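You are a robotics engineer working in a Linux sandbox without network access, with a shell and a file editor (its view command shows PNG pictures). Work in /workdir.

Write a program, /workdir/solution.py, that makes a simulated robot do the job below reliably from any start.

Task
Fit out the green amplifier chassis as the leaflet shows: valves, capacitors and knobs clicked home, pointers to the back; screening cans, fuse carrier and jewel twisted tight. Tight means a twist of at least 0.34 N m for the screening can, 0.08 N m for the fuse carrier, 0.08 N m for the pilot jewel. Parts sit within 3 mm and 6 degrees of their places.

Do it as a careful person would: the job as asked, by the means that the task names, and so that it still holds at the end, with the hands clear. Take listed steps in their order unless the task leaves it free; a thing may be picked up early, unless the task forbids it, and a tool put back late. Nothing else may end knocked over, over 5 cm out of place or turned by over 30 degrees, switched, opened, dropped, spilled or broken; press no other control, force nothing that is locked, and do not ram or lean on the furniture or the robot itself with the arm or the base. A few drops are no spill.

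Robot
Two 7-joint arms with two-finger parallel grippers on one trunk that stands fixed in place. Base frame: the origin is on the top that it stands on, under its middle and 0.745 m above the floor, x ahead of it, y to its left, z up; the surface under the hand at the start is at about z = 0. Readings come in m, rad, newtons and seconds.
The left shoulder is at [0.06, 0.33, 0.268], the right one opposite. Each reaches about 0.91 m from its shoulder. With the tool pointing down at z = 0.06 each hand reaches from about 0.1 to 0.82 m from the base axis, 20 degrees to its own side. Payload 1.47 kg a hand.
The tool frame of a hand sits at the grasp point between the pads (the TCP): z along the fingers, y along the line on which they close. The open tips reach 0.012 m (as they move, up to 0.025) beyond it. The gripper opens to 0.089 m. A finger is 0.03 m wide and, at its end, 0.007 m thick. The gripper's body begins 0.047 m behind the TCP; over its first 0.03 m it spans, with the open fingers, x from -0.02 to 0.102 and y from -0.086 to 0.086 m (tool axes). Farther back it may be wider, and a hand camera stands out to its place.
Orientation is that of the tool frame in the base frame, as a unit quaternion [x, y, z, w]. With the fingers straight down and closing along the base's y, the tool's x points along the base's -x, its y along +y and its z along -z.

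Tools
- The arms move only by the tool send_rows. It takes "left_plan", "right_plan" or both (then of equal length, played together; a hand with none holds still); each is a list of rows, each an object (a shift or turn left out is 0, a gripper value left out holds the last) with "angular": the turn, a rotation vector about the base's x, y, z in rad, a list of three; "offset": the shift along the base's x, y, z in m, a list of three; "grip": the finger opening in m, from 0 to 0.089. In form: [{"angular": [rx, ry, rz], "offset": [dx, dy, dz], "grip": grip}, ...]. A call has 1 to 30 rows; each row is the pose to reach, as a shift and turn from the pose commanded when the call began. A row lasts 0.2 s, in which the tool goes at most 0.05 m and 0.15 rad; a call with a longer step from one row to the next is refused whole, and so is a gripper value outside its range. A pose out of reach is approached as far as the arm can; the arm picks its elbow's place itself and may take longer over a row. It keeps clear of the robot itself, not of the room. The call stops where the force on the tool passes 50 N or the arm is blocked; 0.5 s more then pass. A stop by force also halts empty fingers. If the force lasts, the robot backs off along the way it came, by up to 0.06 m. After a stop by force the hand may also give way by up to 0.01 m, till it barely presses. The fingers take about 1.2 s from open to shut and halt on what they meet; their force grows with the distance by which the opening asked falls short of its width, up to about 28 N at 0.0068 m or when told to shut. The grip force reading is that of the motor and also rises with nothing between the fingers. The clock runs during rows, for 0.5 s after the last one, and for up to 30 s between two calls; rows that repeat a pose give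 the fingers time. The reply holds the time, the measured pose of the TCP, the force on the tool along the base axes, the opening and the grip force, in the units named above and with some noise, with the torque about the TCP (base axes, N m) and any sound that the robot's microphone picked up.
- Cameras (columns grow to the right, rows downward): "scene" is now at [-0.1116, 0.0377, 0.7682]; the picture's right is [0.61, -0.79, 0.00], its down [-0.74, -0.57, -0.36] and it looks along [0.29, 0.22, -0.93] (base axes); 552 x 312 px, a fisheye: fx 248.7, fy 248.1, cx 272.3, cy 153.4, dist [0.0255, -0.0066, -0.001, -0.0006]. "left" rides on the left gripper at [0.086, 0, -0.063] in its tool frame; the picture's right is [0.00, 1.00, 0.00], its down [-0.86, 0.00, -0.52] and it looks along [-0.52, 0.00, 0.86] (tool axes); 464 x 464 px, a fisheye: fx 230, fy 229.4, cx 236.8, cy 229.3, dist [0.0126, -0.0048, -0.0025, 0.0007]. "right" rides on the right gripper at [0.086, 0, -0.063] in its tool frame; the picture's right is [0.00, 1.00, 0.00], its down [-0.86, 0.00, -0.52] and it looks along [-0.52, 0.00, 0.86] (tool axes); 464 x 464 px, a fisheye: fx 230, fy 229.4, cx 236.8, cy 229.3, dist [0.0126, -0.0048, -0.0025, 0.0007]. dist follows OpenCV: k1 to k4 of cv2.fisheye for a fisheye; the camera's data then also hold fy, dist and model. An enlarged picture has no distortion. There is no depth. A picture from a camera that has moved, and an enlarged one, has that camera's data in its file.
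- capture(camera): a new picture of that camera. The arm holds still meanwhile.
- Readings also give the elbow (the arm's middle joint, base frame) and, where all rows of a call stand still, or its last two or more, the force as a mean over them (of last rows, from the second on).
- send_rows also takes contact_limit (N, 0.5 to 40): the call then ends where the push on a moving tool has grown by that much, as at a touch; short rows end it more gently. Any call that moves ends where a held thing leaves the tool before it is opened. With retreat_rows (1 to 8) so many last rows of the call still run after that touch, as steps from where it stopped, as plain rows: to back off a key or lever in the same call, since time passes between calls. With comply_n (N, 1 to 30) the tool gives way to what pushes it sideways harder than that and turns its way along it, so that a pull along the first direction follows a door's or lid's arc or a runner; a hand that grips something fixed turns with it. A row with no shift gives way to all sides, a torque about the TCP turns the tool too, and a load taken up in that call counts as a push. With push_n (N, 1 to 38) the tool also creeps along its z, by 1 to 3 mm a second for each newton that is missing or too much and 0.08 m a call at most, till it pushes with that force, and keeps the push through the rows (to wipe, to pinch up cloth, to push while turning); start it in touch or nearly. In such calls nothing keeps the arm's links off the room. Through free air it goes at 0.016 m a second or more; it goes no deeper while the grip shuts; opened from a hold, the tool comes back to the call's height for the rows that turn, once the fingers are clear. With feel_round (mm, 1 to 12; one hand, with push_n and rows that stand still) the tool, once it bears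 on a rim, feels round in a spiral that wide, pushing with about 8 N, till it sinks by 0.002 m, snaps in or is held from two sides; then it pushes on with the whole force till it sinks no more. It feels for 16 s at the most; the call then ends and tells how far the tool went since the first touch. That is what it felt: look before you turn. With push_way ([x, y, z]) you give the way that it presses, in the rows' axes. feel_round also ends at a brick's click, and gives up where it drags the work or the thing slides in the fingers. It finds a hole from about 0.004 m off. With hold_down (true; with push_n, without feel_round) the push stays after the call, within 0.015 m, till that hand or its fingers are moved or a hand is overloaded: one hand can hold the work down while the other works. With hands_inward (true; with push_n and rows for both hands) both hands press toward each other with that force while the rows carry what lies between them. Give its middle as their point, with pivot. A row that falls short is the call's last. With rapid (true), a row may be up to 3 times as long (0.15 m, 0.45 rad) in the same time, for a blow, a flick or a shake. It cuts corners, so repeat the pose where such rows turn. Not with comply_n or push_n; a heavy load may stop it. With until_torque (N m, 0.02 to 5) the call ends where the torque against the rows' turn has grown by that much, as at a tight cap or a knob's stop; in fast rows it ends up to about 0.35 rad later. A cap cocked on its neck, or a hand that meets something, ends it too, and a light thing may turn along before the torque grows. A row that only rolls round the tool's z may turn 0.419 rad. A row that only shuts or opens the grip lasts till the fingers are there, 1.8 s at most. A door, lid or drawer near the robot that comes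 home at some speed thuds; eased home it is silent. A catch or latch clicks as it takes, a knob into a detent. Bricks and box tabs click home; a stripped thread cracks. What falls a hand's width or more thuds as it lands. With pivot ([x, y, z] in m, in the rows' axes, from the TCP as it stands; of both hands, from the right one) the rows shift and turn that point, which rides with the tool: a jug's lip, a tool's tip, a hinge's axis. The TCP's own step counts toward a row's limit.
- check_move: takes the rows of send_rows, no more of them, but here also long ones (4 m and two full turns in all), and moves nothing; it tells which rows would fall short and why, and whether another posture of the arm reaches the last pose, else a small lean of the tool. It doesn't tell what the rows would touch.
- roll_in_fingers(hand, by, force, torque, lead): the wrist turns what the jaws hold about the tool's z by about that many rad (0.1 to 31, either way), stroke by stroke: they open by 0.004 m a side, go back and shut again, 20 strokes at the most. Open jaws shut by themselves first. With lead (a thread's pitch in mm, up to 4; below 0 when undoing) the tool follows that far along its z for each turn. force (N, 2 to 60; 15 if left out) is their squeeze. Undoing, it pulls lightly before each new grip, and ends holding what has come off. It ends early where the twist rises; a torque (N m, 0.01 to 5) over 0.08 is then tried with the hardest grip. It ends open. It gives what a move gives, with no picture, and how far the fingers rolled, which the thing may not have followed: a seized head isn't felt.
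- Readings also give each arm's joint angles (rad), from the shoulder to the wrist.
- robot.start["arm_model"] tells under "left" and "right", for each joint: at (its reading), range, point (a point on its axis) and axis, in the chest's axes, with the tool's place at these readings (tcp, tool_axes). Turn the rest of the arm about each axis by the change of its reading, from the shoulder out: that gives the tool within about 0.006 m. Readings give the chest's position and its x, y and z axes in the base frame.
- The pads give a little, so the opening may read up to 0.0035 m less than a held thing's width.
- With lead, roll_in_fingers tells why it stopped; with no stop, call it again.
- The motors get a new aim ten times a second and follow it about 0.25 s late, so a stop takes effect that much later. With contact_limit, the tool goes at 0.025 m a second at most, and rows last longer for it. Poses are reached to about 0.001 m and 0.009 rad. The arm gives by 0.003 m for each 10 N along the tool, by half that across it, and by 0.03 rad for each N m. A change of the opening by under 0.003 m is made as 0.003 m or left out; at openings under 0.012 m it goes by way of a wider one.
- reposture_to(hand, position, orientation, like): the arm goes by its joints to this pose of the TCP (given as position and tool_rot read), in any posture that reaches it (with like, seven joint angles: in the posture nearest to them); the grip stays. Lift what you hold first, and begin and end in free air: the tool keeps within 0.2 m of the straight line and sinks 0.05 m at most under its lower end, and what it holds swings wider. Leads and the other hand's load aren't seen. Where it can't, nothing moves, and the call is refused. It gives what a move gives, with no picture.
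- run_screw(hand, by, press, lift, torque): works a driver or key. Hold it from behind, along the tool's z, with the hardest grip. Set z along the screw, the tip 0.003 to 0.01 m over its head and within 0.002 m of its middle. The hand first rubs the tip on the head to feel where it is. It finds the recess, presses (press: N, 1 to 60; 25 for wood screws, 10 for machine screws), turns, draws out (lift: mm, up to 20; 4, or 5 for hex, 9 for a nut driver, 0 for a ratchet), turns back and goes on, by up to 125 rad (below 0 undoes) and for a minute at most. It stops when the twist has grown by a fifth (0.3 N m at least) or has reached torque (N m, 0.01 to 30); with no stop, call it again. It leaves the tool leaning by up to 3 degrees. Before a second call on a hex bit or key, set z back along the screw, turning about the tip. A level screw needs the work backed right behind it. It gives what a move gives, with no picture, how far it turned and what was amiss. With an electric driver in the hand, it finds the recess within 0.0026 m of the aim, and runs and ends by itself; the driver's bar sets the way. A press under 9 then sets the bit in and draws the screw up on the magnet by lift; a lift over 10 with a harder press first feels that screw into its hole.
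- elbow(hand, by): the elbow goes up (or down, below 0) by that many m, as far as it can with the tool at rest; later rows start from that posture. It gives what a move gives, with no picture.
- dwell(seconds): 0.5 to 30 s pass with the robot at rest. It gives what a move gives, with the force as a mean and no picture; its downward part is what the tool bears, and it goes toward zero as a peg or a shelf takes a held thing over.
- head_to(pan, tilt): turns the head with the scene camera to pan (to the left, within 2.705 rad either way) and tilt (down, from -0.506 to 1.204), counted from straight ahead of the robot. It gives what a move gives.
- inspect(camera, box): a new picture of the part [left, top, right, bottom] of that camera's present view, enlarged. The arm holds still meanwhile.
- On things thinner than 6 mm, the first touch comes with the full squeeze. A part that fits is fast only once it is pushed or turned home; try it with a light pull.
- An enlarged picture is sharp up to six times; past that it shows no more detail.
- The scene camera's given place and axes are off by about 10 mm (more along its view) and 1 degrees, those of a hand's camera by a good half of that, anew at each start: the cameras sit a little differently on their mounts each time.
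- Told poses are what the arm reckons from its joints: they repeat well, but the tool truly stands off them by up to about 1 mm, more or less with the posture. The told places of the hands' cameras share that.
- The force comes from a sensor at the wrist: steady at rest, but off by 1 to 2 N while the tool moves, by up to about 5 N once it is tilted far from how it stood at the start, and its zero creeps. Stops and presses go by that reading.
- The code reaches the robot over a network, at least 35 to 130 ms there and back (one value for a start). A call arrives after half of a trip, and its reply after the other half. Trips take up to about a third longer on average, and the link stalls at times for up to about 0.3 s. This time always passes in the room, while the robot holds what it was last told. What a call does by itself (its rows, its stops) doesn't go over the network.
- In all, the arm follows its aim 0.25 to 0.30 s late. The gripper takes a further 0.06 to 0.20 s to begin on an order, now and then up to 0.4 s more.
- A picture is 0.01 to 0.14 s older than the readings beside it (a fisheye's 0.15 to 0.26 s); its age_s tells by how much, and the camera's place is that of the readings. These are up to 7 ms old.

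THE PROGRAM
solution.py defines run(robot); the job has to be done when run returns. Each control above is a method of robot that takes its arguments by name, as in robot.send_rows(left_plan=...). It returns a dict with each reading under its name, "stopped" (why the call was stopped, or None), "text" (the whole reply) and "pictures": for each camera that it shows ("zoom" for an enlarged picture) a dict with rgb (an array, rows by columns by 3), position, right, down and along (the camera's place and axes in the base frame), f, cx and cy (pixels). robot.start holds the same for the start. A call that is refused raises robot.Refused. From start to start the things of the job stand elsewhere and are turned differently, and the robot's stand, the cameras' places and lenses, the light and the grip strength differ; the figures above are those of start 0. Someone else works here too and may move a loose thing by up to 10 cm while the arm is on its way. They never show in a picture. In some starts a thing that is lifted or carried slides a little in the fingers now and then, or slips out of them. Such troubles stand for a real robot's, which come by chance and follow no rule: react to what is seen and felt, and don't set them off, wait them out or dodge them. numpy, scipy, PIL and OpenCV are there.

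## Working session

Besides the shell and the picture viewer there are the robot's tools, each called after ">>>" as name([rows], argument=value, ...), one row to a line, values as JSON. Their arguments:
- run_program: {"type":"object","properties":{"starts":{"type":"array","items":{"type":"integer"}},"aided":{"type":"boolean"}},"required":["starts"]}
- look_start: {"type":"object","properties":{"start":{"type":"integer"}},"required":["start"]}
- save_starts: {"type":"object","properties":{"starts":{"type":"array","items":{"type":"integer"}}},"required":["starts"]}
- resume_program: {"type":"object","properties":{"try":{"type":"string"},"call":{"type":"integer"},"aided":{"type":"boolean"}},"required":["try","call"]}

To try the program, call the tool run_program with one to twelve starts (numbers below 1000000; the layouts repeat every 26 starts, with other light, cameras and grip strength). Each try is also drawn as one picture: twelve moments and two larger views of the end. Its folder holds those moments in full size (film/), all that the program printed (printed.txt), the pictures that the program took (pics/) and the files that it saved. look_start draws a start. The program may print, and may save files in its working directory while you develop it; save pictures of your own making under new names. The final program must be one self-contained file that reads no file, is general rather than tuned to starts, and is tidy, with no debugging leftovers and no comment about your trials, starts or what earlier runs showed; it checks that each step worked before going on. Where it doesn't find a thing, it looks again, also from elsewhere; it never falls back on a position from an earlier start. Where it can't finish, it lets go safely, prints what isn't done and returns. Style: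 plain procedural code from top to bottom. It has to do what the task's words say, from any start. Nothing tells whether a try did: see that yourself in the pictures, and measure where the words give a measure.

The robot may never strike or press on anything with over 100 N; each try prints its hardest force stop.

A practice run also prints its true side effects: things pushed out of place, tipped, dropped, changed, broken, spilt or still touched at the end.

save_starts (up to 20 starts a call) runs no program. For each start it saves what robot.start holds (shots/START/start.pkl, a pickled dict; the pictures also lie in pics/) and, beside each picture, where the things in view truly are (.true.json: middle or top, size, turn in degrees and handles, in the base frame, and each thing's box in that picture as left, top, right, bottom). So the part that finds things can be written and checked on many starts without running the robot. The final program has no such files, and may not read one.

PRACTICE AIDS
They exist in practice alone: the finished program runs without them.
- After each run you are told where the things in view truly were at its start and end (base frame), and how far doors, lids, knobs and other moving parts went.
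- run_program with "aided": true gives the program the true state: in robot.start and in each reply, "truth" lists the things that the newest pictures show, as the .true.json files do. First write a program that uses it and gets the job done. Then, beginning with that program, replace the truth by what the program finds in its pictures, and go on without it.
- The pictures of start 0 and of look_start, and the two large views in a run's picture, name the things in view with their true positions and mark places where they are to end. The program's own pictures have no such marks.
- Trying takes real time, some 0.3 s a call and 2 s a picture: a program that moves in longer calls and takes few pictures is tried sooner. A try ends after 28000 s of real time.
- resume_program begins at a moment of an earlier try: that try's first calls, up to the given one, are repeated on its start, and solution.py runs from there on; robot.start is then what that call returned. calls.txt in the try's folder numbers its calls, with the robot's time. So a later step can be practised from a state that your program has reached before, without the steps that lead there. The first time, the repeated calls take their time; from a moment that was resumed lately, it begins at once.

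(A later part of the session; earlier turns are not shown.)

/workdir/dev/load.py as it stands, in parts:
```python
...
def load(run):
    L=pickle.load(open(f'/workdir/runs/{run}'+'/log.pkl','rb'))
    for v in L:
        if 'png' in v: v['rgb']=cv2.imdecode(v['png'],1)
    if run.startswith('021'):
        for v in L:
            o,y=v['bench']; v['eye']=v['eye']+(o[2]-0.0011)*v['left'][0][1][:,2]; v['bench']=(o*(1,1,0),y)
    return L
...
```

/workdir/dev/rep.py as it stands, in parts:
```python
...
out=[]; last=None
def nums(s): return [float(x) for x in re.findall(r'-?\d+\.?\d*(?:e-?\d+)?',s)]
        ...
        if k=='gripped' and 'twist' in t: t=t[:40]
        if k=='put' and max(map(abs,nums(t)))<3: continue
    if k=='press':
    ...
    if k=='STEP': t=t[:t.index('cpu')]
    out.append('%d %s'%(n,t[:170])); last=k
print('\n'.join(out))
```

```bash
cd /workdir/dev; python3 - <<'E'
s=open('rep.py').read()
s=s.replace("        if k=='put' and","""        if k=='in':
            e=re.findall(r'err \\[(.*?)\\] tilt (\\d+)/(\\d+)',t)
            if not e or (max(map(abs,nums(e[-1][0])))<2.5 and int(e[-1][2])<3): continue
        if k=='roll' and 'twist' not in t or (k=='STOP' and 'twist at' in t) or 'for the twist' in t: continue
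        if k=='put' and""")
s=s.replace("    out.append('%d %s'%(n,t[:170])); last=k","""    if not full and k in('fit','press','rest') and out and len(out[-1])<130 and last in('STEP','fit','rest'): out[-1]+=' | '+t[:170].replace('plan ',''); last=k; continue
    out.append('%d %s'%(n,t[:170])); last=k""")
open('rep.py','w').write(s)
E
python3 rep.py 022_start4 | cut -c1-230 | sed 's/REFUSED reposture_to it found no way there; nothing moved/REF/'; python3 rep.py 022_start10 | cut -c1-230| sed 's/REFUSED reposture_to it found no way there; nothing moved/REF/'
```

```text
101 survey 45 tiles; leaflet True
120 examine 1 can [173 5 29] sc 8478 col 1.50 sh 0.73 err [0.2 1.7 1.9] tilt 94/90
123 not there: small valve [86 -101 72]
129 examine 1 small valve [83 -133 20] sc 4680 col 1.95 sh 0.73 err [-259.2 -175.3 -29.5] tilt 100/0
129 not there: small valve [55 -101 72]
132 examine 0 small valve [-36 -95 72] sc -1751 col -1.70 sh 0.49 err [-148.1 -118.3 23.4] tilt 90/0
135 examine 1 small valve [-33 -80 71] sc -1209 col -0.90 sh 0.55 err [-139.2 -131 21.6] tilt 80/0
135 not there: small valve [-36 -101 72]
155 examine 0 small valve [-60 -80 72] sc -879 col -0.87 sh 0.48 err [-120.2 -111.1 23.4] tilt 90/0
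158 examine 1 small valve [-59 -80 72] sc -2773 col -1.37 sh 0.46 err [-120.8 -112.7 23.4] tilt 90/0
158 not there: small valve [-66 -100 72]
164 examine 1 small valve [-131 -79 26] sc 2379 col 1.35 sh 0.75 err [-69.7 -61.9 -23.4] tilt 113/0
164 not there: small valve [-131 -100 72]
182 examine 1 small valve [-306 -128 22] sc 3330 col 1.02 sh 0.67 err [19.8 96.1 -27.5] tilt 91/0
182 not there: small valve [-323 -99 37]
206 examine 1 capacitor [-345 52 29] sc 16623 col 2.40 sh 0.98 err [-1.6 -1.7 0.4] tilt 90/90
212 examine 1 capacitor [-397 26 29] sc 19220 col 2.79 sh 0.98 err [-0.7 -1.6 0.3] tilt 90/90
225 examine 1 can [42 162 15] sc 11407 col 2.05 sh 0.85 err [-2.3 -0.1 -0.4] tilt 90/90
238 examine 1 knob [381 60 23] sc 5651 col 2.12 sh 0.95 err [-0.9 1.7 -0.5] tilt 0/0
252 examine 3 jewel [421 11 11] sc 5329 col 0.52 sh 0.93
252 STOCK {'knob': 4, 'jewel': 1, 'fuse': 1, 'capacitor': 2, 'small valve': 3, 'can': 3, 'black valve': 2, 'brown valve': 1} unsure [] cpu 104
252 rest plan can [42 162 15] cost 2.5 -> [-220 -270 15] [-0.7 -0.7 0 ]
257 before can [41 163 15] sc 6530 col 2.10 sh 0.93 err [-1.6 -0.2 -0.4] tilt 90/90 shift [0.7 -0.1 0 ]
275 STEP knob (128, -62)  | fit [299 -30 23] cost 0.1 lean 0 | press (127.6 -61.4) 6:66.1 6:66.2 14:66.0 26:65.0*(127 -62 F-6 2)
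295 STEP knob (80, -62)  | fit [270 80 23] cost -0.0 lean 0 | press (79.8 -61.5) 6:65.7 6:65.7 14:65.4 26:64.7*(79 -61 F-7 2)
315 STEP knob (32, -62)  | fit [381 60 23] cost -0.0 lean 0
322 gripped 0.0 of 12.8 [-0.3, -0.2, 0.5] off [-0.24 -1.33 0.56]
327 examine 0 knob [382 61 23] sc -2663 col -3.00 sh 0.07 err [-31.2 -66.3 -0.5] tilt 0/0
330 examine 1 knob [383 58 18] sc -4695 col -2.87 sh 0.18 err [-32.7 -64.8 -5 ] tilt 6/0
330 not there: knob [381 60 23]
343 fit plan [314 34 23] cost 0.1 lean 0
346 before knob [315 34 23] sc 3232 col 2.64 sh 0.97 err [-1.6 1 -0.5] tilt 0/0 shift [-0.2 -0.4 0 ]
356 press (31.7 -62.2) 6:65.9 6:65.6 14:65.4 26:64.2*(31 -63 F-6 2)
361 STEP knob (-16, -62)  | fit [328 -191 11] cost 0.4 lean 0
371 REF++
385 fit plan [327 -193 11] cost 0.5 lean 0
389 REF++
391 fit plan [327 -193 11] cost 0.5 lean 0
392 REF++
394 fit plan [327 -193 11] cost 0.5 lean 0
395 REF++
397 fit plan [327 -193 11] cost 0.5 lean 0
398 REF++
400 fit plan [327 -193 11] cost 0.5 lean 0
401 REF++
403 fit plan [327 -193 11] cost 0.5 lean 0
404 REF++
406 fit plan [327 -193 11] cost 0.5 lean 0
407 REF++
409 fit plan [327 -193 11] cost 0.5 lean 0
410 REF++
412 fit plan [327 -193 11] cost 0.5 lean 0
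413 REF++
415 fit plan [327 -193 11] cost 0.5 lean 0
416 REF++
418 fit plan [327 -193 11] cost 0.5 lean 0
419 REF++
421 FAILED knob
421 STEP jewel (-73, -62)  | rest jewel [421 11 11] cost 2.3 -> [360 70 23] [-0.4 0.9 0 ]
438 examine 3 jewel [421 11 11] sc 5284 col 0.52 sh 0.92
438 rest plan jewel [421 11 11] cost 2.3 -> [360 70 23] [-0.7 0.7 0 ]
444 gripped 21.1 of 22.6 [-0.2, 0.2, 0.5] off [-0.82 -0.4 -0.57]
458 fit plan [359 70 25] cost 1.9 lean 60
464 gripped 21.1 of 22.6 [-0.2, -0.1, 0.0] off [-0.25 -0.1 -0.59]
467 REF++
481 rest plan jewel [360 69 25] cost 2.2 -> [360 70 23] [-0.7 0.7 0 ]
487 gripped 21.1 of 22.6 [0.0, 0.0, 0.6] off [0.08 0.03 -0.07]
500 fit plan [359 72 26] cost 2.0 lean 60
509 REF++
522 rest plan jewel [360 73 25] cost 2.2 -> [360 70 23] [-0.7 0.7 -0 ]
528 gripped 21.1 of 22.6 [-0.6, -0.4, 0.6] off [-0.12 0.18 0.02]
541 rest plan jewel [360 72 25] cost 2.2 -> [360 70 23] [-0.7 0.7 -0 ]
547 gripped 21.1 of 22.6 [0.1, 0.0, 0.3] off [-0.27 0.03 0.02]
561 rest plan jewel [360 71 25] cost 2.1 -> [320 70 23] [-0.4 0.9 -0 ]
567 gripped 21.1 of 22.6 [-0.1, 0.2, 0.3] off [-0.41 -0.52 -0.46]
581 fit plan [320 72 26] cost 1.8 lean 60
587 gripped 21.1 of 22.6 [-0.1, -0.4, 0.0] off [0.08 -0.29 0 ]
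591 REF++
606 fit plan [320 72 26] cost 1.9 lean 60
612 gripped 21.1 of 22.6 [0.4, -0.4, 0.5] off [0.37 -0.15 0.13]
615 REF++
629 rest plan jewel [320 73 25] cost 2.2 -> [340 70 23] [-0.4 0.9 0 ]
636 gripped 21.1 of 22.6 [-0.3, -0.4, 0.2] off [-0.17 0.03 -0.45]
649 rest plan jewel [341 71 25] cost 2.1 -> [320 70 23] [-0.4 0.9 0 ]
660 put down [0.23 0.5 1.78] [-0.4, 2.2, 3.8]
662 FAILED jewel
662 STEP fuse (-129, -62)  | fit [60 -193 12] cost 2.4 lean 60
679 REF++
693 fit plan [63 -191 11] cost 2.4 lean 60
703 REF++
717 examine 1 fuse [62 -190 12] sc 5739 col 2.96 sh 0.99 err [-1.9 0.1 0.5] tilt 90/90
717 fit plan [62 -190 12] cost 2.4 lean 60
722 before fuse [62 -192 12] sc 2666 col 2.95 sh 0.96 err [-2.6 1.6 0.5] tilt 90/90 shift [-0.7 1.5 0 ]
727 REF++
741 examine 1 fuse [62 -189 12] sc 5747 col 2.95 sh 0.98 err [-1.6 -0.5 0.5] tilt 90/90
741 fit plan [62 -189 12] cost 2.4 lean 60
746 before fuse [61 -191 12] sc 2696 col 2.95 sh 0.97 err [-2.3 1.3 0.5] tilt 90/90 shift [-0.7 1.8 0 ]
751 REF++
765 examine 1 fuse [61 -188 12] sc 5754 col 2.95 sh 0.98 err [-1.6 0.1 0.5] tilt 90/90
765 fit plan [61 -188 12] cost 2.4 lean 60
770 before fuse [61 -189 12] sc 2686 col 2.95 sh 0.97 err [-2.3 1.5 0.5] tilt 90/90 shift [-0.7 1.5 0 ]
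775 REF++
789 fit plan [62 -187 12] cost 2.4 lean 60 | press (-128.9 -61.8) 6:73.0 6:69.3 6:69.4
815 roll [-128.9 -61.5 111.3]  rolled: 4.433 | strokes: 4 | stopped: the twist at the wrist rose to the torque ask
816 STEP capacitor (-36, 52)  | rest capacitor [-397 26 29] cost 1.8 -> [460 30 17] [0 1 0] | fit [460 31 17] cost 0.6 lean 60
846 REF+
849 SWING left dq 1.58 err 1.70 [0 0.1 0.1]
850 REF
862 examine 1 capacitor [460 29 17] sc 15799 col 2.09 sh 0.98 err [-0.5 1.8 0.3] tilt 90/90
862 fit plan [460 29 17] cost 1.0 lean 52 | press (-36.1 52.1) 6:67.1 6:65.1 6:65.1 14:65.0 26:63.7*(-38 52 F-5 2)
883 STEP capacitor (19, 52)  | rest capacitor [-345 52 29] cost 3.2 -> [460 10 17] [0 1 0]
896 put down [0.1 -0.22 4.82] [-0.3, -0.4, -1.0]
906 fit plan [462 11 17] cost 2.6 lean 45
915 REF++
929 examine 1 capacitor [462 11 17] sc 15386 col 2.00 sh 0.98 err [-0.8 1.7 0.3] tilt 90/90
929 fit plan [462 11 17] cost 2.6 lean 45
939 REF++
944 put down [0.99 -0.19 5.46] [-0.6, -0.7, -0.8]
952 fit plan [463 10 17] cost 2.6 lean 52
961 REF++
974 fit plan [463 9 17] cost 2.7 lean 45
983 REF++
997 fit plan [464 10 17] cost 2.6 lean 45
1006 REF++
1020 examine 1 capacitor [464 10 17] sc 15339 col 2.00 sh 0.98 err [-0.4 1.8 0.2] tilt 90/90
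1020 fit plan [464 10 17] cost 2.7 lean 45
1029 REF++
1043 fit plan [464 11 17] cost 2.6 lean 45 | press (18.9 51.7) 6:68.5 6:65.3 6:65.3 14:65.2 26:64.1*(18 51 F-6 1)
1064 STEP small valve (39, -8)  | fit [-223 65 49] cost -0.8 lean nan | press (38.5 -8.0) 6:76.4 6:76.2 14:74.0 26:70.1*(38 -8 F-7 2)
1085 STEP small valve (85, -8)  | fit [-223 -5 49] cost -0.7 lean 0 | press (84.5 -7.6) 6:75.6 6:75.6 14:73.3 26:69.5*(84 -8 F-8 3)
1105 STEP small valve (131, -8)  | fit [-223 -75 49] cost -0.5 lean 0 | press (129.6 -8.2) 6:75.2 6:74.9 14:73.0 26:69.1*(129 -8 F-6 4)
1125 STEP can (39, -8)  | fit [-219 -270 15] cost 0.7 lean 45 | press (39.1 -8.5) 6:112.5 6:93.7 6:73.8 6:67.7 6:67.7
1151 twist 1.49:0.23 1.51:0.21 1.54:0.23 1.56:0.21 1.59:0.23 1.61:0.32 1.64:0.39 1.66:0.47
1173 STEP can (85, -8)  | rest can [79 -120 27] cost 2.6 -> [460 30 15] [0 1 0]
1179 touched on the way in [0.21 -0.01 1.04] [-0.5, -0.1, 0.5]
1196 fit plan [459 31 15] cost 1.7 lean 60
1206 REF++
1223 examine 1 can [460 31 15] sc 11558 col 1.79 sh 0.90 err [-0.5 1.8 -0.5] tilt 90/90
1223 fit plan [460 31 15] cost 1.3 lean 60
1233 REF++
1246 examine 1 can [460 31 15] sc 11322 col 1.76 sh 0.87 err [-0.6 1.7 0.6] tilt 90/90
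1246 fit plan [460 31 15] cost 1.5 lean 45
1250 before can [460 31 15] sc 5117 col 1.60 sh 0.85 err [0.2 1.7 0.6] tilt 90/90 shift [0.8 -0 -0 ]
1256 REF++
1269 fit plan [462 31 15] cost 1.5 lean 52 | press (85.6 -8.1) 6:121.2 6:110.9 6:101.3 6:93.2 6:85.6 6:75.8 6:67.5 6:67.5
1296 twist 1.59:0.26 1.62:0.34 1.64:0.31 1.67:0.34 1.69:0.34 1.72:0.29 1.74:0.42 1.77:0.49
1320 STEP can (131, -8)  | rest can [173 5 29] cost 2.8 -> [460 30 15] [0 1 -0]
1325 before can [177 5 29] sc 4638 col 1.07 sh 0.97 err [-2.6 -0.8 1.7] tilt 94/90 shift [-2.8 -2.5 -0.2]
1329 examine 0 can [171 5 28] sc 3213 col 1.31 sh 0.66 err [1.9 3 0.8] tilt 90/90
1332 examine 1 can [171 5 29] sc 7319 col 1.45 sh 0.65 err [1.9 2.9 1.5] tilt 91/90
1335 examine 2 can [177 5 27] sc 12598 col 1.17 sh 0.81 err [-2.3 -0.8 -0.5] tilt 90/90
1335 rest plan can [177 5 27] cost 2.5 -> [460 10 15] [0 1 -0]
1356 examine 1 can [465 5 15] sc 9858 col 1.44 sh 0.87 err [-1.2 2.1 -0.4] tilt 90/90
1356 fit plan [465 5 15] cost 1.6 lean 60
1361 before can [464 6 15] sc 6245 col 1.84 sh 0.93 err [-0.4 1.8 -0.4] tilt 90/90 shift [0.9 -0.3 -0 ]
1372 press (130.2 -7.5) 6:118.5 6:109.9 6:100.3 6:91.7 6:82.2 6:71.8 6:68.2 6:68.3
1386 twist 1.63:0.21 1.65:0.21 1.68:0.20 1.70:0.21 1.73:0.22 1.75:0.18 1.78:0.16 1.80:0.19
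1484 FAILED can
1484 STEP black valve (-16, -8)  | fit [-301 -148 28] cost 0.3 lean 45
1489 before black valve [-299 -152 28] sc 5114 col 1.72 sh 0.99 err [-4.7 1.3 0.8] tilt 91/91 shift [-4.1 2.1 -0.2]
1495 fit plan [-301 -149 28] cost 0.2 lean 45
1503 REF++
1508 put down [-0.03 0.23 3.34] [0.1, 0.2, 0.9]
1517 examine 1 black valve [-300 -147 25] sc 16631 col 2.28 sh 0.97 err [-0.6 -1.1 -1.6] tilt 92/91
1517 fit plan [-125 -167 26] cost 0.4 lean 60 | fit [-125 -170 25] cost 0.3 lean 60 | press (-16.6 -7.1) 6:72.8 6:72.4 14:69.3 26:64.4*(-16 -6 F-5 -2)
1546 STEP black valve (-71, -8)  | fit [-300 -147 25] cost 0.4 lean 60
1551 before black valve [-301 -147 25] sc 8958 col 2.27 sh 0.96 err [-0.2 -1.4 -1.7] tilt 91/91 shift [0.4 -0.3 -0 ]
1559 in hand black valve [-70 -5 138] sc 3261 col 0.23 sh 0.90 err [-2.1 -1.7 4.1] tilt 1/3 | moved [-0.6 0.1 3.7] rot [-0.1 -1.3 0 ] was sh 0.85 err [-1.5 -1.8 0.4] tilt 0/3
1561 press (-71.2 -7.4) 6:73.6 6:73.4 14:70.2 26:65.3*(-71 -5 F-4 -3)
1566 STEP brown valve (-126, -8)  | rest brown valve [-275 242 16] cost 2.1 -> [-180 -270 16] [-0.9 -0.4 0 ] | fit [-183 -272 16] cost 0.3 lean 60
1595 REF++
1608 fit plan [-183 -271 16] cost 0.3 lean 60
1610 REF+++
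1631 fit plan [-184 -269 16] cost 0.3 lean 52
1635 before brown valve [-183 -271 16] sc 9569 col 2.51 sh 0.96 err [-1.6 -0.5 1.1] tilt 91/91 shift [-1.1 0.6 -0 ]
1645 press (-126.3 -8.1) 6:73.0 6:73.0 14:69.4 26:64.0*(-126 -6 F-7 -3)
101 survey 45 tiles; leaflet True
154 examine 0 small valve [-36 -95 72] sc -1581 col -1.51 sh 0.48 err [-147.1 -117.5 23.4] tilt 90/0
157 examine 1 small valve [-26 -77 28] sc 1076 col 2.35 sh 0.72 err [-141.3 -136.6 -20.7] tilt 106/0
157 not there: small valve [-35 -101 72]
178 examine 0 knob [-269 20 37] sc -2631 col -3.00 sh 0.19 err [330.4 105.3 14.5] tilt 104/0
181 examine 1 knob [-265 20 36] sc -5743 col -2.99 sh 0.17 err [328 103.2 12.9] tilt 104/0
181 not there: knob [-271 23 37]
219 STOCK {'knob': 4, 'jewel': 1, 'fuse': 1, 'capacitor': 2, 'small valve': 3, 'can': 3, 'black valve': 1, 'brown valve': 1} unsure [] cpu 94
219 rest plan can [-6 145 22] cost 1.9 -> [-160 -210 15] [-0.9 -0.4 0 ]
240 STEP knob (128, -62)  | fit [213 13 22] cost 0.2 lean 0 | press (127.9 -62.2) 6:66.5 6:66.7 14:66.5 26:65.4*(128 -62 F-6 3)
261 STEP knob (80, -62)  | fit [369 42 22] cost 0.1 lean 0 | press (80.2 -61.6) 6:64.6 6:64.5 14:63.2*
280 STEP knob (32, -62)  | fit [40 -139 22] cost 0.2 lean 8 | press (32.0 -61.3) 6:66.0 6:66.0 14:65.8 26:64.7*(32 -62 F-8 -0)
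300 STEP knob (-16, -62)  | rest knob [416 7 10] cost 1.7 -> [440 30 14] [-0.2 -0.4 0.9]
307 gripped 22.4 of 29.4 [0.4, 0.0, 4.1] off [-0.69 -0.59 2.37]
316 rest plan knob [414 4 10] cost 2.2 -> [440 30 11] [-0.4 0.9 0 ]
321 gripped 24.0 of 29.4 [0.3, 1.2, 5.6] off [0.22 -0.86 2.6 ]
329 rest plan knob [416 7 10] cost 1.9 -> [440 30 15] [-0.3 -0.3 0.9] | rest knob [416 7 10] cost 1.9 -> [440 30 15] [-0.3 -0.3 0.9]
329 rest plan knob [416 7 10] cost 1.9 -> [440 30 15] [-0.3 -0.3 0.9] | rest knob [416 7 10] cost 1.9 -> [460 10 15] [-0.3 -0.3 0.9]
329 rest plan knob [416 7 10] cost 1.9 -> [440 30 15] [-0.3 -0.3 0.9] | rest knob [416 7 10] cost 1.9 -> [460 30 15] [-0.3 -0.3 0.9]
329 rest plan knob [416 7 10] cost 1.9 -> [440 30 15] [-0.3 -0.3 0.9] | rest knob [416 7 10] cost 1.9 -> [460 10 15] [-0.3 -0.3 0.9]
329 rest plan knob [416 7 10] cost 1.9 -> [440 30 15] [-0.3 -0.3 0.9] | rest knob [416 7 10] cost 1.9 -> [460 10 15] [-0.3 -0.3 0.9]
329 FAILED knob
329 STEP jewel (-73, -62)  | fit [331 87 23] cost 0.5 lean 0 | press (-73.1 -61.7) 6:69.1 6:69.2
352 roll [-72.9 -61.6 95.7]  rolled: 2.688 | strokes: 4 | stopped: the twist at the wrist rose to the torque asked
353 STEP fuse (-129, -62)  | rest fuse [368 -99 23] cost 3.2 -> [300 70 23] [-0.7 0.7 0 ]
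359 touched on the way in [2.29 0.49 10.13] [0.5, 0.2, -0.4]
363 examine 0 fuse [369 -97 23] sc -1654 col -3.00 sh 0.34 err [24.2 -14.7 1.5] tilt 90/66
366 examine 1 fuse [369 -92 23] sc -3229 col -2.93 sh 0.36 err [28.1 -18.6 1.5] tilt 90/66
366 not there: fuse [368 -99 23]
379 examine 1 fuse [375 -124 26] sc 4558 col 2.02 sh 0.94 err [1.2 0.4 4.4] tilt 107/66
379 rest plan fuse [375 -124 26] cost 2.5 -> [320 90 23] [-0.7 0.7 -0 ]
382 before fuse [376 -126 26] sc 1657 col 2.17 sh 0.70 err [-0.9 0.6 4.4] tilt 107/66 shift [-2.1 0.3 0 ]
390 put down [0.62 -0.32 5.72] [0.3, 0.7, 1.0]
398 fit plan [320 82 23] cost 1.3 lean 52
407 REF++
420 fit plan [320 83 23] cost 1.3 lean 52
429 REF++
442 fit plan [320 84 23] cost 1.3 lean 45
451 REF+
458 press (-128.9 -61.5) 6:69.5 6:67.9 6:68.1
468 roll [-128.7 -61.3 110.5]  rolled: 4.119 | strokes: 4 | stopped: the twist at the wrist rose to the torque ask
469 STEP capacitor (-36, 52)  | fit [-366 -44 47] cost -0.8 lean 0 | fit [-366 -44 47] cost -0.8 lean 0 | press (-36.3 51.9) 6:64.8 6:64.1 14:64.0 26:63.0*(-36 52 F-8 3)
497 STEP capacitor (19, 52)  | fit [-364 75 29] cost 0.6 lean 52 | press (18.7 52.1) 6:68.0 6:64.4 6:64.4 14:64.2 26:63.1*(19 52 F-4 1)
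518 STEP small valve (39, -8)  | fit [-223 -75 49] cost -0.4 lean 0 | press (38.6 -8.6) 6:76.1 6:75.8 14:73.7 26:70.2*(38 -9 F-5 2)
538 STEP small valve (85, -8)  | fit [-223 -5 49] cost -0.4 lean 0
544 touched on the way in [-0.23 -0.16 7.8 ] [0.5, 0.4, -0.5]
551 fit plan [-223 -5 49] cost -0.7 lean 0 | press (85.5 -8.3) 6:76.2 6:75.8 14:73.9 26:69.9*(85 -8 F-7 2)
569 STEP small valve (131, -8)  | fit [-223 66 49] cost -0.4 lean 0
584 in hand small valve [131 -8 125] sc 1922 col 0.92 sh 0.91 err [-0.4 -0.8 -1.1] tilt 2/0 | moved [0.5 0.1 3.1] rot [0.2 1.7 -0 ] was sh 0.83 err [-0.9 -0.9 -4.1] tilt 0/0
586 press (131.3 -8.4) 6:80.4 6:80.1 14:78.0 26:74.4*(131 -8 F-6 3)
591 STEP can (39, -8)  | fit [-158 -209 15] cost 0.9 lean 45 | fit [-158 -209 15] cost 0.9 lean 45 | fit [-158 -209 15] cost 0.9 lean 45
592 fit plan [-158 -209 15] cost 0.9 lean 45 | fit [-158 -209 15] cost 0.9 lean 45 | fit [-158 -209 15] cost 0.9 lean 45 | fit [-158 -209 15] cost 0.9 lean 45
592 fit plan [-158 -209 15] cost 0.9 lean 45 | fit [-158 -209 15] cost 0.9 lean 45 | fit [-158 -209 15] cost 0.9 lean 45 | press (39.0 -7.8) 6:112.7 6:94.4 6:77.2 6:67.1 6:67.2
617 twist 1.63:0.28 1.65:0.25 1.68:0.24 1.70:0.22 1.73:0.22 1.75:0.21 1.78:0.21 1.80:0.19
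715 FAILED can
715 STEP can (85, -8)  | fit [294 -200 15] cost 0.9 lean 45 | press (85.3 -8.3) 6:109.5 6:88.4 6:67.8 6:67.9
739 twist 1.65:0.33 1.67:0.30 1.70:0.27 1.72:0.28 1.75:0.30 1.77:0.28 1.80:0.29 1.82:0.27
841 FAILED can
841 STEP can (131, -8)  | rest can [217 169 15] cost 2.7 -> [300 70 27] [-0.4 0.9 0 ] | fit [296 73 25] cost 1.0 lean 45 | fit [296 73 25] cost 1.0 lean 45
862 fit plan [296 73 25] cost 1.0 lean 45 | fit [296 73 25] cost 1.0 lean 45 | fit [296 73 25] cost 1.0 lean 45 | fit [296 73 25] cost 1.0 lean 45
862 fit plan [296 73 25] cost 1.0 lean 45 | fit [296 73 25] cost 1.0 lean 45 | fit [296 73 25] cost 1.0 lean 45
866 before can [297 74 25] sc 1437 col 0.54 sh 0.66 err [-0.6 -1.7 -1.4] tilt 86/90 shift [-0.2 -1.8 -0.1]
874 in hand can [131 -8 180] sc 1767 col 0.21 sh 0.85 err [1.4 0 0.5] tilt 2/175 | moved [0.6 0.1 0 ] rot [0.2 -2 0.3] was sh 0.74 err [0.9 -0.1 0.5] tilt 0/175
876 press (130.3 -8.2) 6:127.1 6:127.2 6:127.1 6:127.1 6:126.9 6:126.9 6:127.0 6:127.0 6:127.4 6:127.3 6:127.1 6:127.1 6:127.1 6:127.0
907 put down [0.12 -0.03 3 ] [0.9, -0.2, 0.2]
915 examine 1 can [297 73 25] sc 13786 col 2.37 sh 0.89 err [-0.2 0.2 -1.6] tilt 85/90
915 fit plan [297 73 25] cost 0.8 lean 45
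920 before can [299 74 25] sc 1598 col 0.55 sh 0.70 err [-1.1 -1.5 -1.8] tilt 86/90 shift [-0.9 -1.7 -0.2]
928 in hand can [131 -8 180] sc 1801 col 0.20 sh 0.86 err [1.1 0.2 -0 ] tilt 1/176 | moved [0.8 0.1 -0.4] rot [0.2 -1.2 0.2] was sh 0.74 err [0.2 0.1 0.4] tilt 0/176
930 press (130.9 -7.3) 6:126.6 6:126.5 6:126.5 6:126.4 6:126.5 6:126.5 6:126.3 6:126.4 6:126.7 6:126.7 6:126.4 6:126.4 6:126.4 6:126.4
969 fit plan [296 74 26] cost 0.8 lean 45
974 before can [298 75 25] sc 1619 col 0.57 sh 0.70 err [-0.8 -1.9 -1.6] tilt 86/90 shift [-0.7 -2.2 -0.1]
983 in hand can [132 -8 180] sc 1889 col 0.16 sh 0.90 err [0.8 0.4 -1.1] tilt 0/180 | moved [0.8 0.1 -1.4] rot [0.1 0 0.1] was sh 0.89 err [-0.1 0.3 0.3] tilt 0/180
985 press (130.4 -8.3) 6:125.3 6:125.2 6:125.3 6:125.3 6:125.6 6:125.6 6:125.5 6:125.6 6:125.6 6:125.6 6:125.5 6:125.5 6:125.7 6:125.7
1016 put down [0.04 0.34 3.22] [0.7, 0.0, 0.6]
1018 FAILED can
1018 STEP black valve (-16, -8)  | fit [-312 -244 16] cost 0.3 lean 52 | press (-15.9 -7.6) 6:73.5 6:73.3 14:69.6 26:64.1*(-16 -8 F-5 -0)
1044 STEP black valve (-71, -8) 
1115 survey 45 tiles; leaflet True
1184 survey 44 tiles; leaflet True
1190 examine 1 brown valve [-291 -4 60] sc 7803 col 1.30 sh 0.95 err [-185.9 205.6 44 ] tilt 0/91
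1190 FAILED black valve
1190 STEP brown valve (-126, -8)  | fit [-291 -4 60] cost -0.8 lean nan
1194 before brown valve [-291 -4 60] sc 4653 col 1.33 sh 0.97 err [-185.5 205.5 44.1] tilt 0/91 shift [0.4 -0.1 0.1]
1202 in hand brown valve [-126 -15 135] sc 3052 col 0.38 sh 0.90 err [-287.1 150.7 -119.1] tilt 8/91 | moved [-6.7 0.1 3.9] rot [-0.3 8 0 ] was sh 0.95 err [-280.3 150.6 -123 
1204 press (-126.4 -7.4) 6:63.8 6:63.8 14:63.8 26:63.8(-126 -8 F-7 0) 26:63.7(-126 -7 F-7 0) 6:64.3 6:64.2 14:63.9 26:63.9(-126 -7 F-6 -1) 26:63.9(-126 -7 F-6 -1) 6:74.2 6:64.1 6:64.0 14:63.7 26:63.7(-126 -7 F-6 -1) 26:63.7(-126 -
1267 examine 1 brown valve [-291 -4 60] sc 7831 col 1.36 sh 0.92 err [-185.5 205.4 44 ] tilt 0/91
1267 fit plan [-291 -4 60] cost -0.8 lean 0
1271 before brown valve [-291 -4 60] sc 4667 col 1.33 sh 0.97 err [-185.6 205.1 44.1] tilt 0/91 shift [-0.1 -0.3 0.1]
1279 in hand brown valve [-126 -15 135] sc 2957 col 0.34 sh 0.90 err [-288.1 151.5 -118 ] tilt 8/91 | moved [-7.6 0.1 4 ] rot [-0.1 8.7 0 ] was sh 0.95 err [-280.5 151.4 -122 
1281 press (-126.2 -7.0) 6:63.6 6:63.8 14:63.7 26:63.7(-127 -7 F-7 -1) 26:63.7(-127 -7 F-7 -1) 6:68.0 6:64.0 6:63.9 14:63.8 26:63.6(-127 -7 F-6 -2) 26:63.6(-127 -7 F-6 -2) 6:70.7 6:63.9 6:63.9 14:63.5 26:63.4(-126 -7 F-6 -1) 26:63
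1336 put down [-0.2 0.35 11.86] [0.1, 0.2, -0.7]
1344 examine 1 brown valve [-291 -4 60] sc 7417 col 1.34 sh 0.91 err [-185.5 205.1 44 ] tilt 0/91
1344 fit plan [-291 -4 60] cost -0.8 lean 0
1348 before brown valve [-291 -3 60] sc 4618 col 1.32 sh 0.97 err [-185.4 204.3 44 ] tilt 0/91 shift [0.2 -0.8 0.1]
1356 in hand brown valve [-126 -15 135] sc 2994 col 0.35 sh 0.89 err [-287.2 152.3 -118.7] tilt 8/91 | moved [-7.1 0.1 3.9] rot [-0.1 8.5 0 ] was sh 0.94 err [-280.2 152.2 -12
1358 press (-126.4 -7.0) 6:63.8 6:63.7 14:63.7 26:63.7(-126 -6 F-6 -1) 26:63.7(-126 -6 F-6 -1) 6:64.3 6:64.3 14:63.8 26:63.8(-127 -6 F-6 -2) 26:63.8(-127 -6 F-6 -2) 6:76.6 6:76.6 14:63.7 26:63.7(-127 -7 F-7 -0) 26:63.7(-126 -7 F-7
1407 put down [0.13 -0.11 9.59] [0.8, -0.7, 0.3]
1412 examine 0 black valve [-291 19 46] sc 1787 col 0.52 sh 0.59 err [-13.6 14.8 2.8] tilt 82/91
1416 rest plan brown valve [-277 272 16] cost 2.4 -> [-200 -270 16] [-0.4 -0.9 0 ]
1420 before brown valve [-278 271 16] sc 8375 col 2.31 sh 0.97 err [-0.1 1.7 0.1] tilt 91/91 shift [-0.2 0.4 0.1]
1425 REF++
1438 rest plan brown valve [-277 272 16] cost 2.3 -> [-180 -250 16] [-0.4 -0.9 0 ]
1448 REF++
1462 rest plan brown valve [-277 272 16] cost 2.3 -> [-160 -210 16] [-0.7 -0.7 0 ]
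1471 REF++
1484 rest plan brown valve [-277 272 16] cost 2.3 -> [-160 -210 16] [-0.7 -0.7 0 ]
1493 REF++
1506 rest plan brown valve [-276 272 16] cost 2.3 -> [-200 -250 16] [-0.4 -0.9 0 ]
1516 REF++
1530 rest plan brown valve [-274 271 16] cost 2.3 -> [-160 -230 16] [-0.4 -0.9 0 ]
1540 REF++
1554 rest plan brown valve [-274 271 16] cost 2.3 -> [-200 -250 16] [-0.4 -0.9 0 ]
1563 REF++
1577 rest plan brown valve [-270 272 16] cost 2.3 -> [-180 -210 16] [-0.7 -0.7 0 ]
1586 REF+
1599 fit plan [-181 -210 16] cost 0.1 lean 45
1609 REF+
1616 press (-125.1 -8.5) 6:74.0 6:73.8 14:70.2 26:65.1*(-126 -6 F-0 -3)
```

```bash
cd /workdir/dev; cat > ims.py <<'E'
import sys,pickle,cv2,numpy as np
ims=[]
for a in sys.argv[1:]:
    run,rng=a.split(':'); I=pickle.load(open(f'/workdir/runs/{run}/ims.pkl','rb'))
    for r in rng.split(','):
        lo,hi=(r.split('-')*2)[:2]; ims+=[cv2.resize(cv2.imdecode(j,1),(400,400),interpolation=cv2.INTER_AREA) for n,t,j in I if int(lo)<=n<=int(hi)]
c=4; M=np.zeros((-(-len(ims)//c)*400,c*400,3),np.uint8)
for k,i in enumerate(ims): M[k//c*400:k//c*400+400,k%c*400:k%c*400+400]=i
cv2.imwrite('/workdir/dev/v.png',M); print(len(ims))
E
grep -n "valve \[-29" ../runs/022_start10/dbg.txt | head -2 | cut -c1-120; python3 ims.py 022_start10:857-866,1186-1190,303,312-316 022_start21:617-621
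```

```text
524:1187 1744.4   examine 0 black valve [-291.   -4.   60.] sc 2784 col 1.54 sh 0.95 err [-1.   0.8 -0. ] tilt 0/0
525:1190 1749.1   examine 1 brown valve [-291.   -4.   60.] sc 7803 col 1.30 sh 0.95 err [-185.9  205.6   44. ] tilt 0/9
9
```

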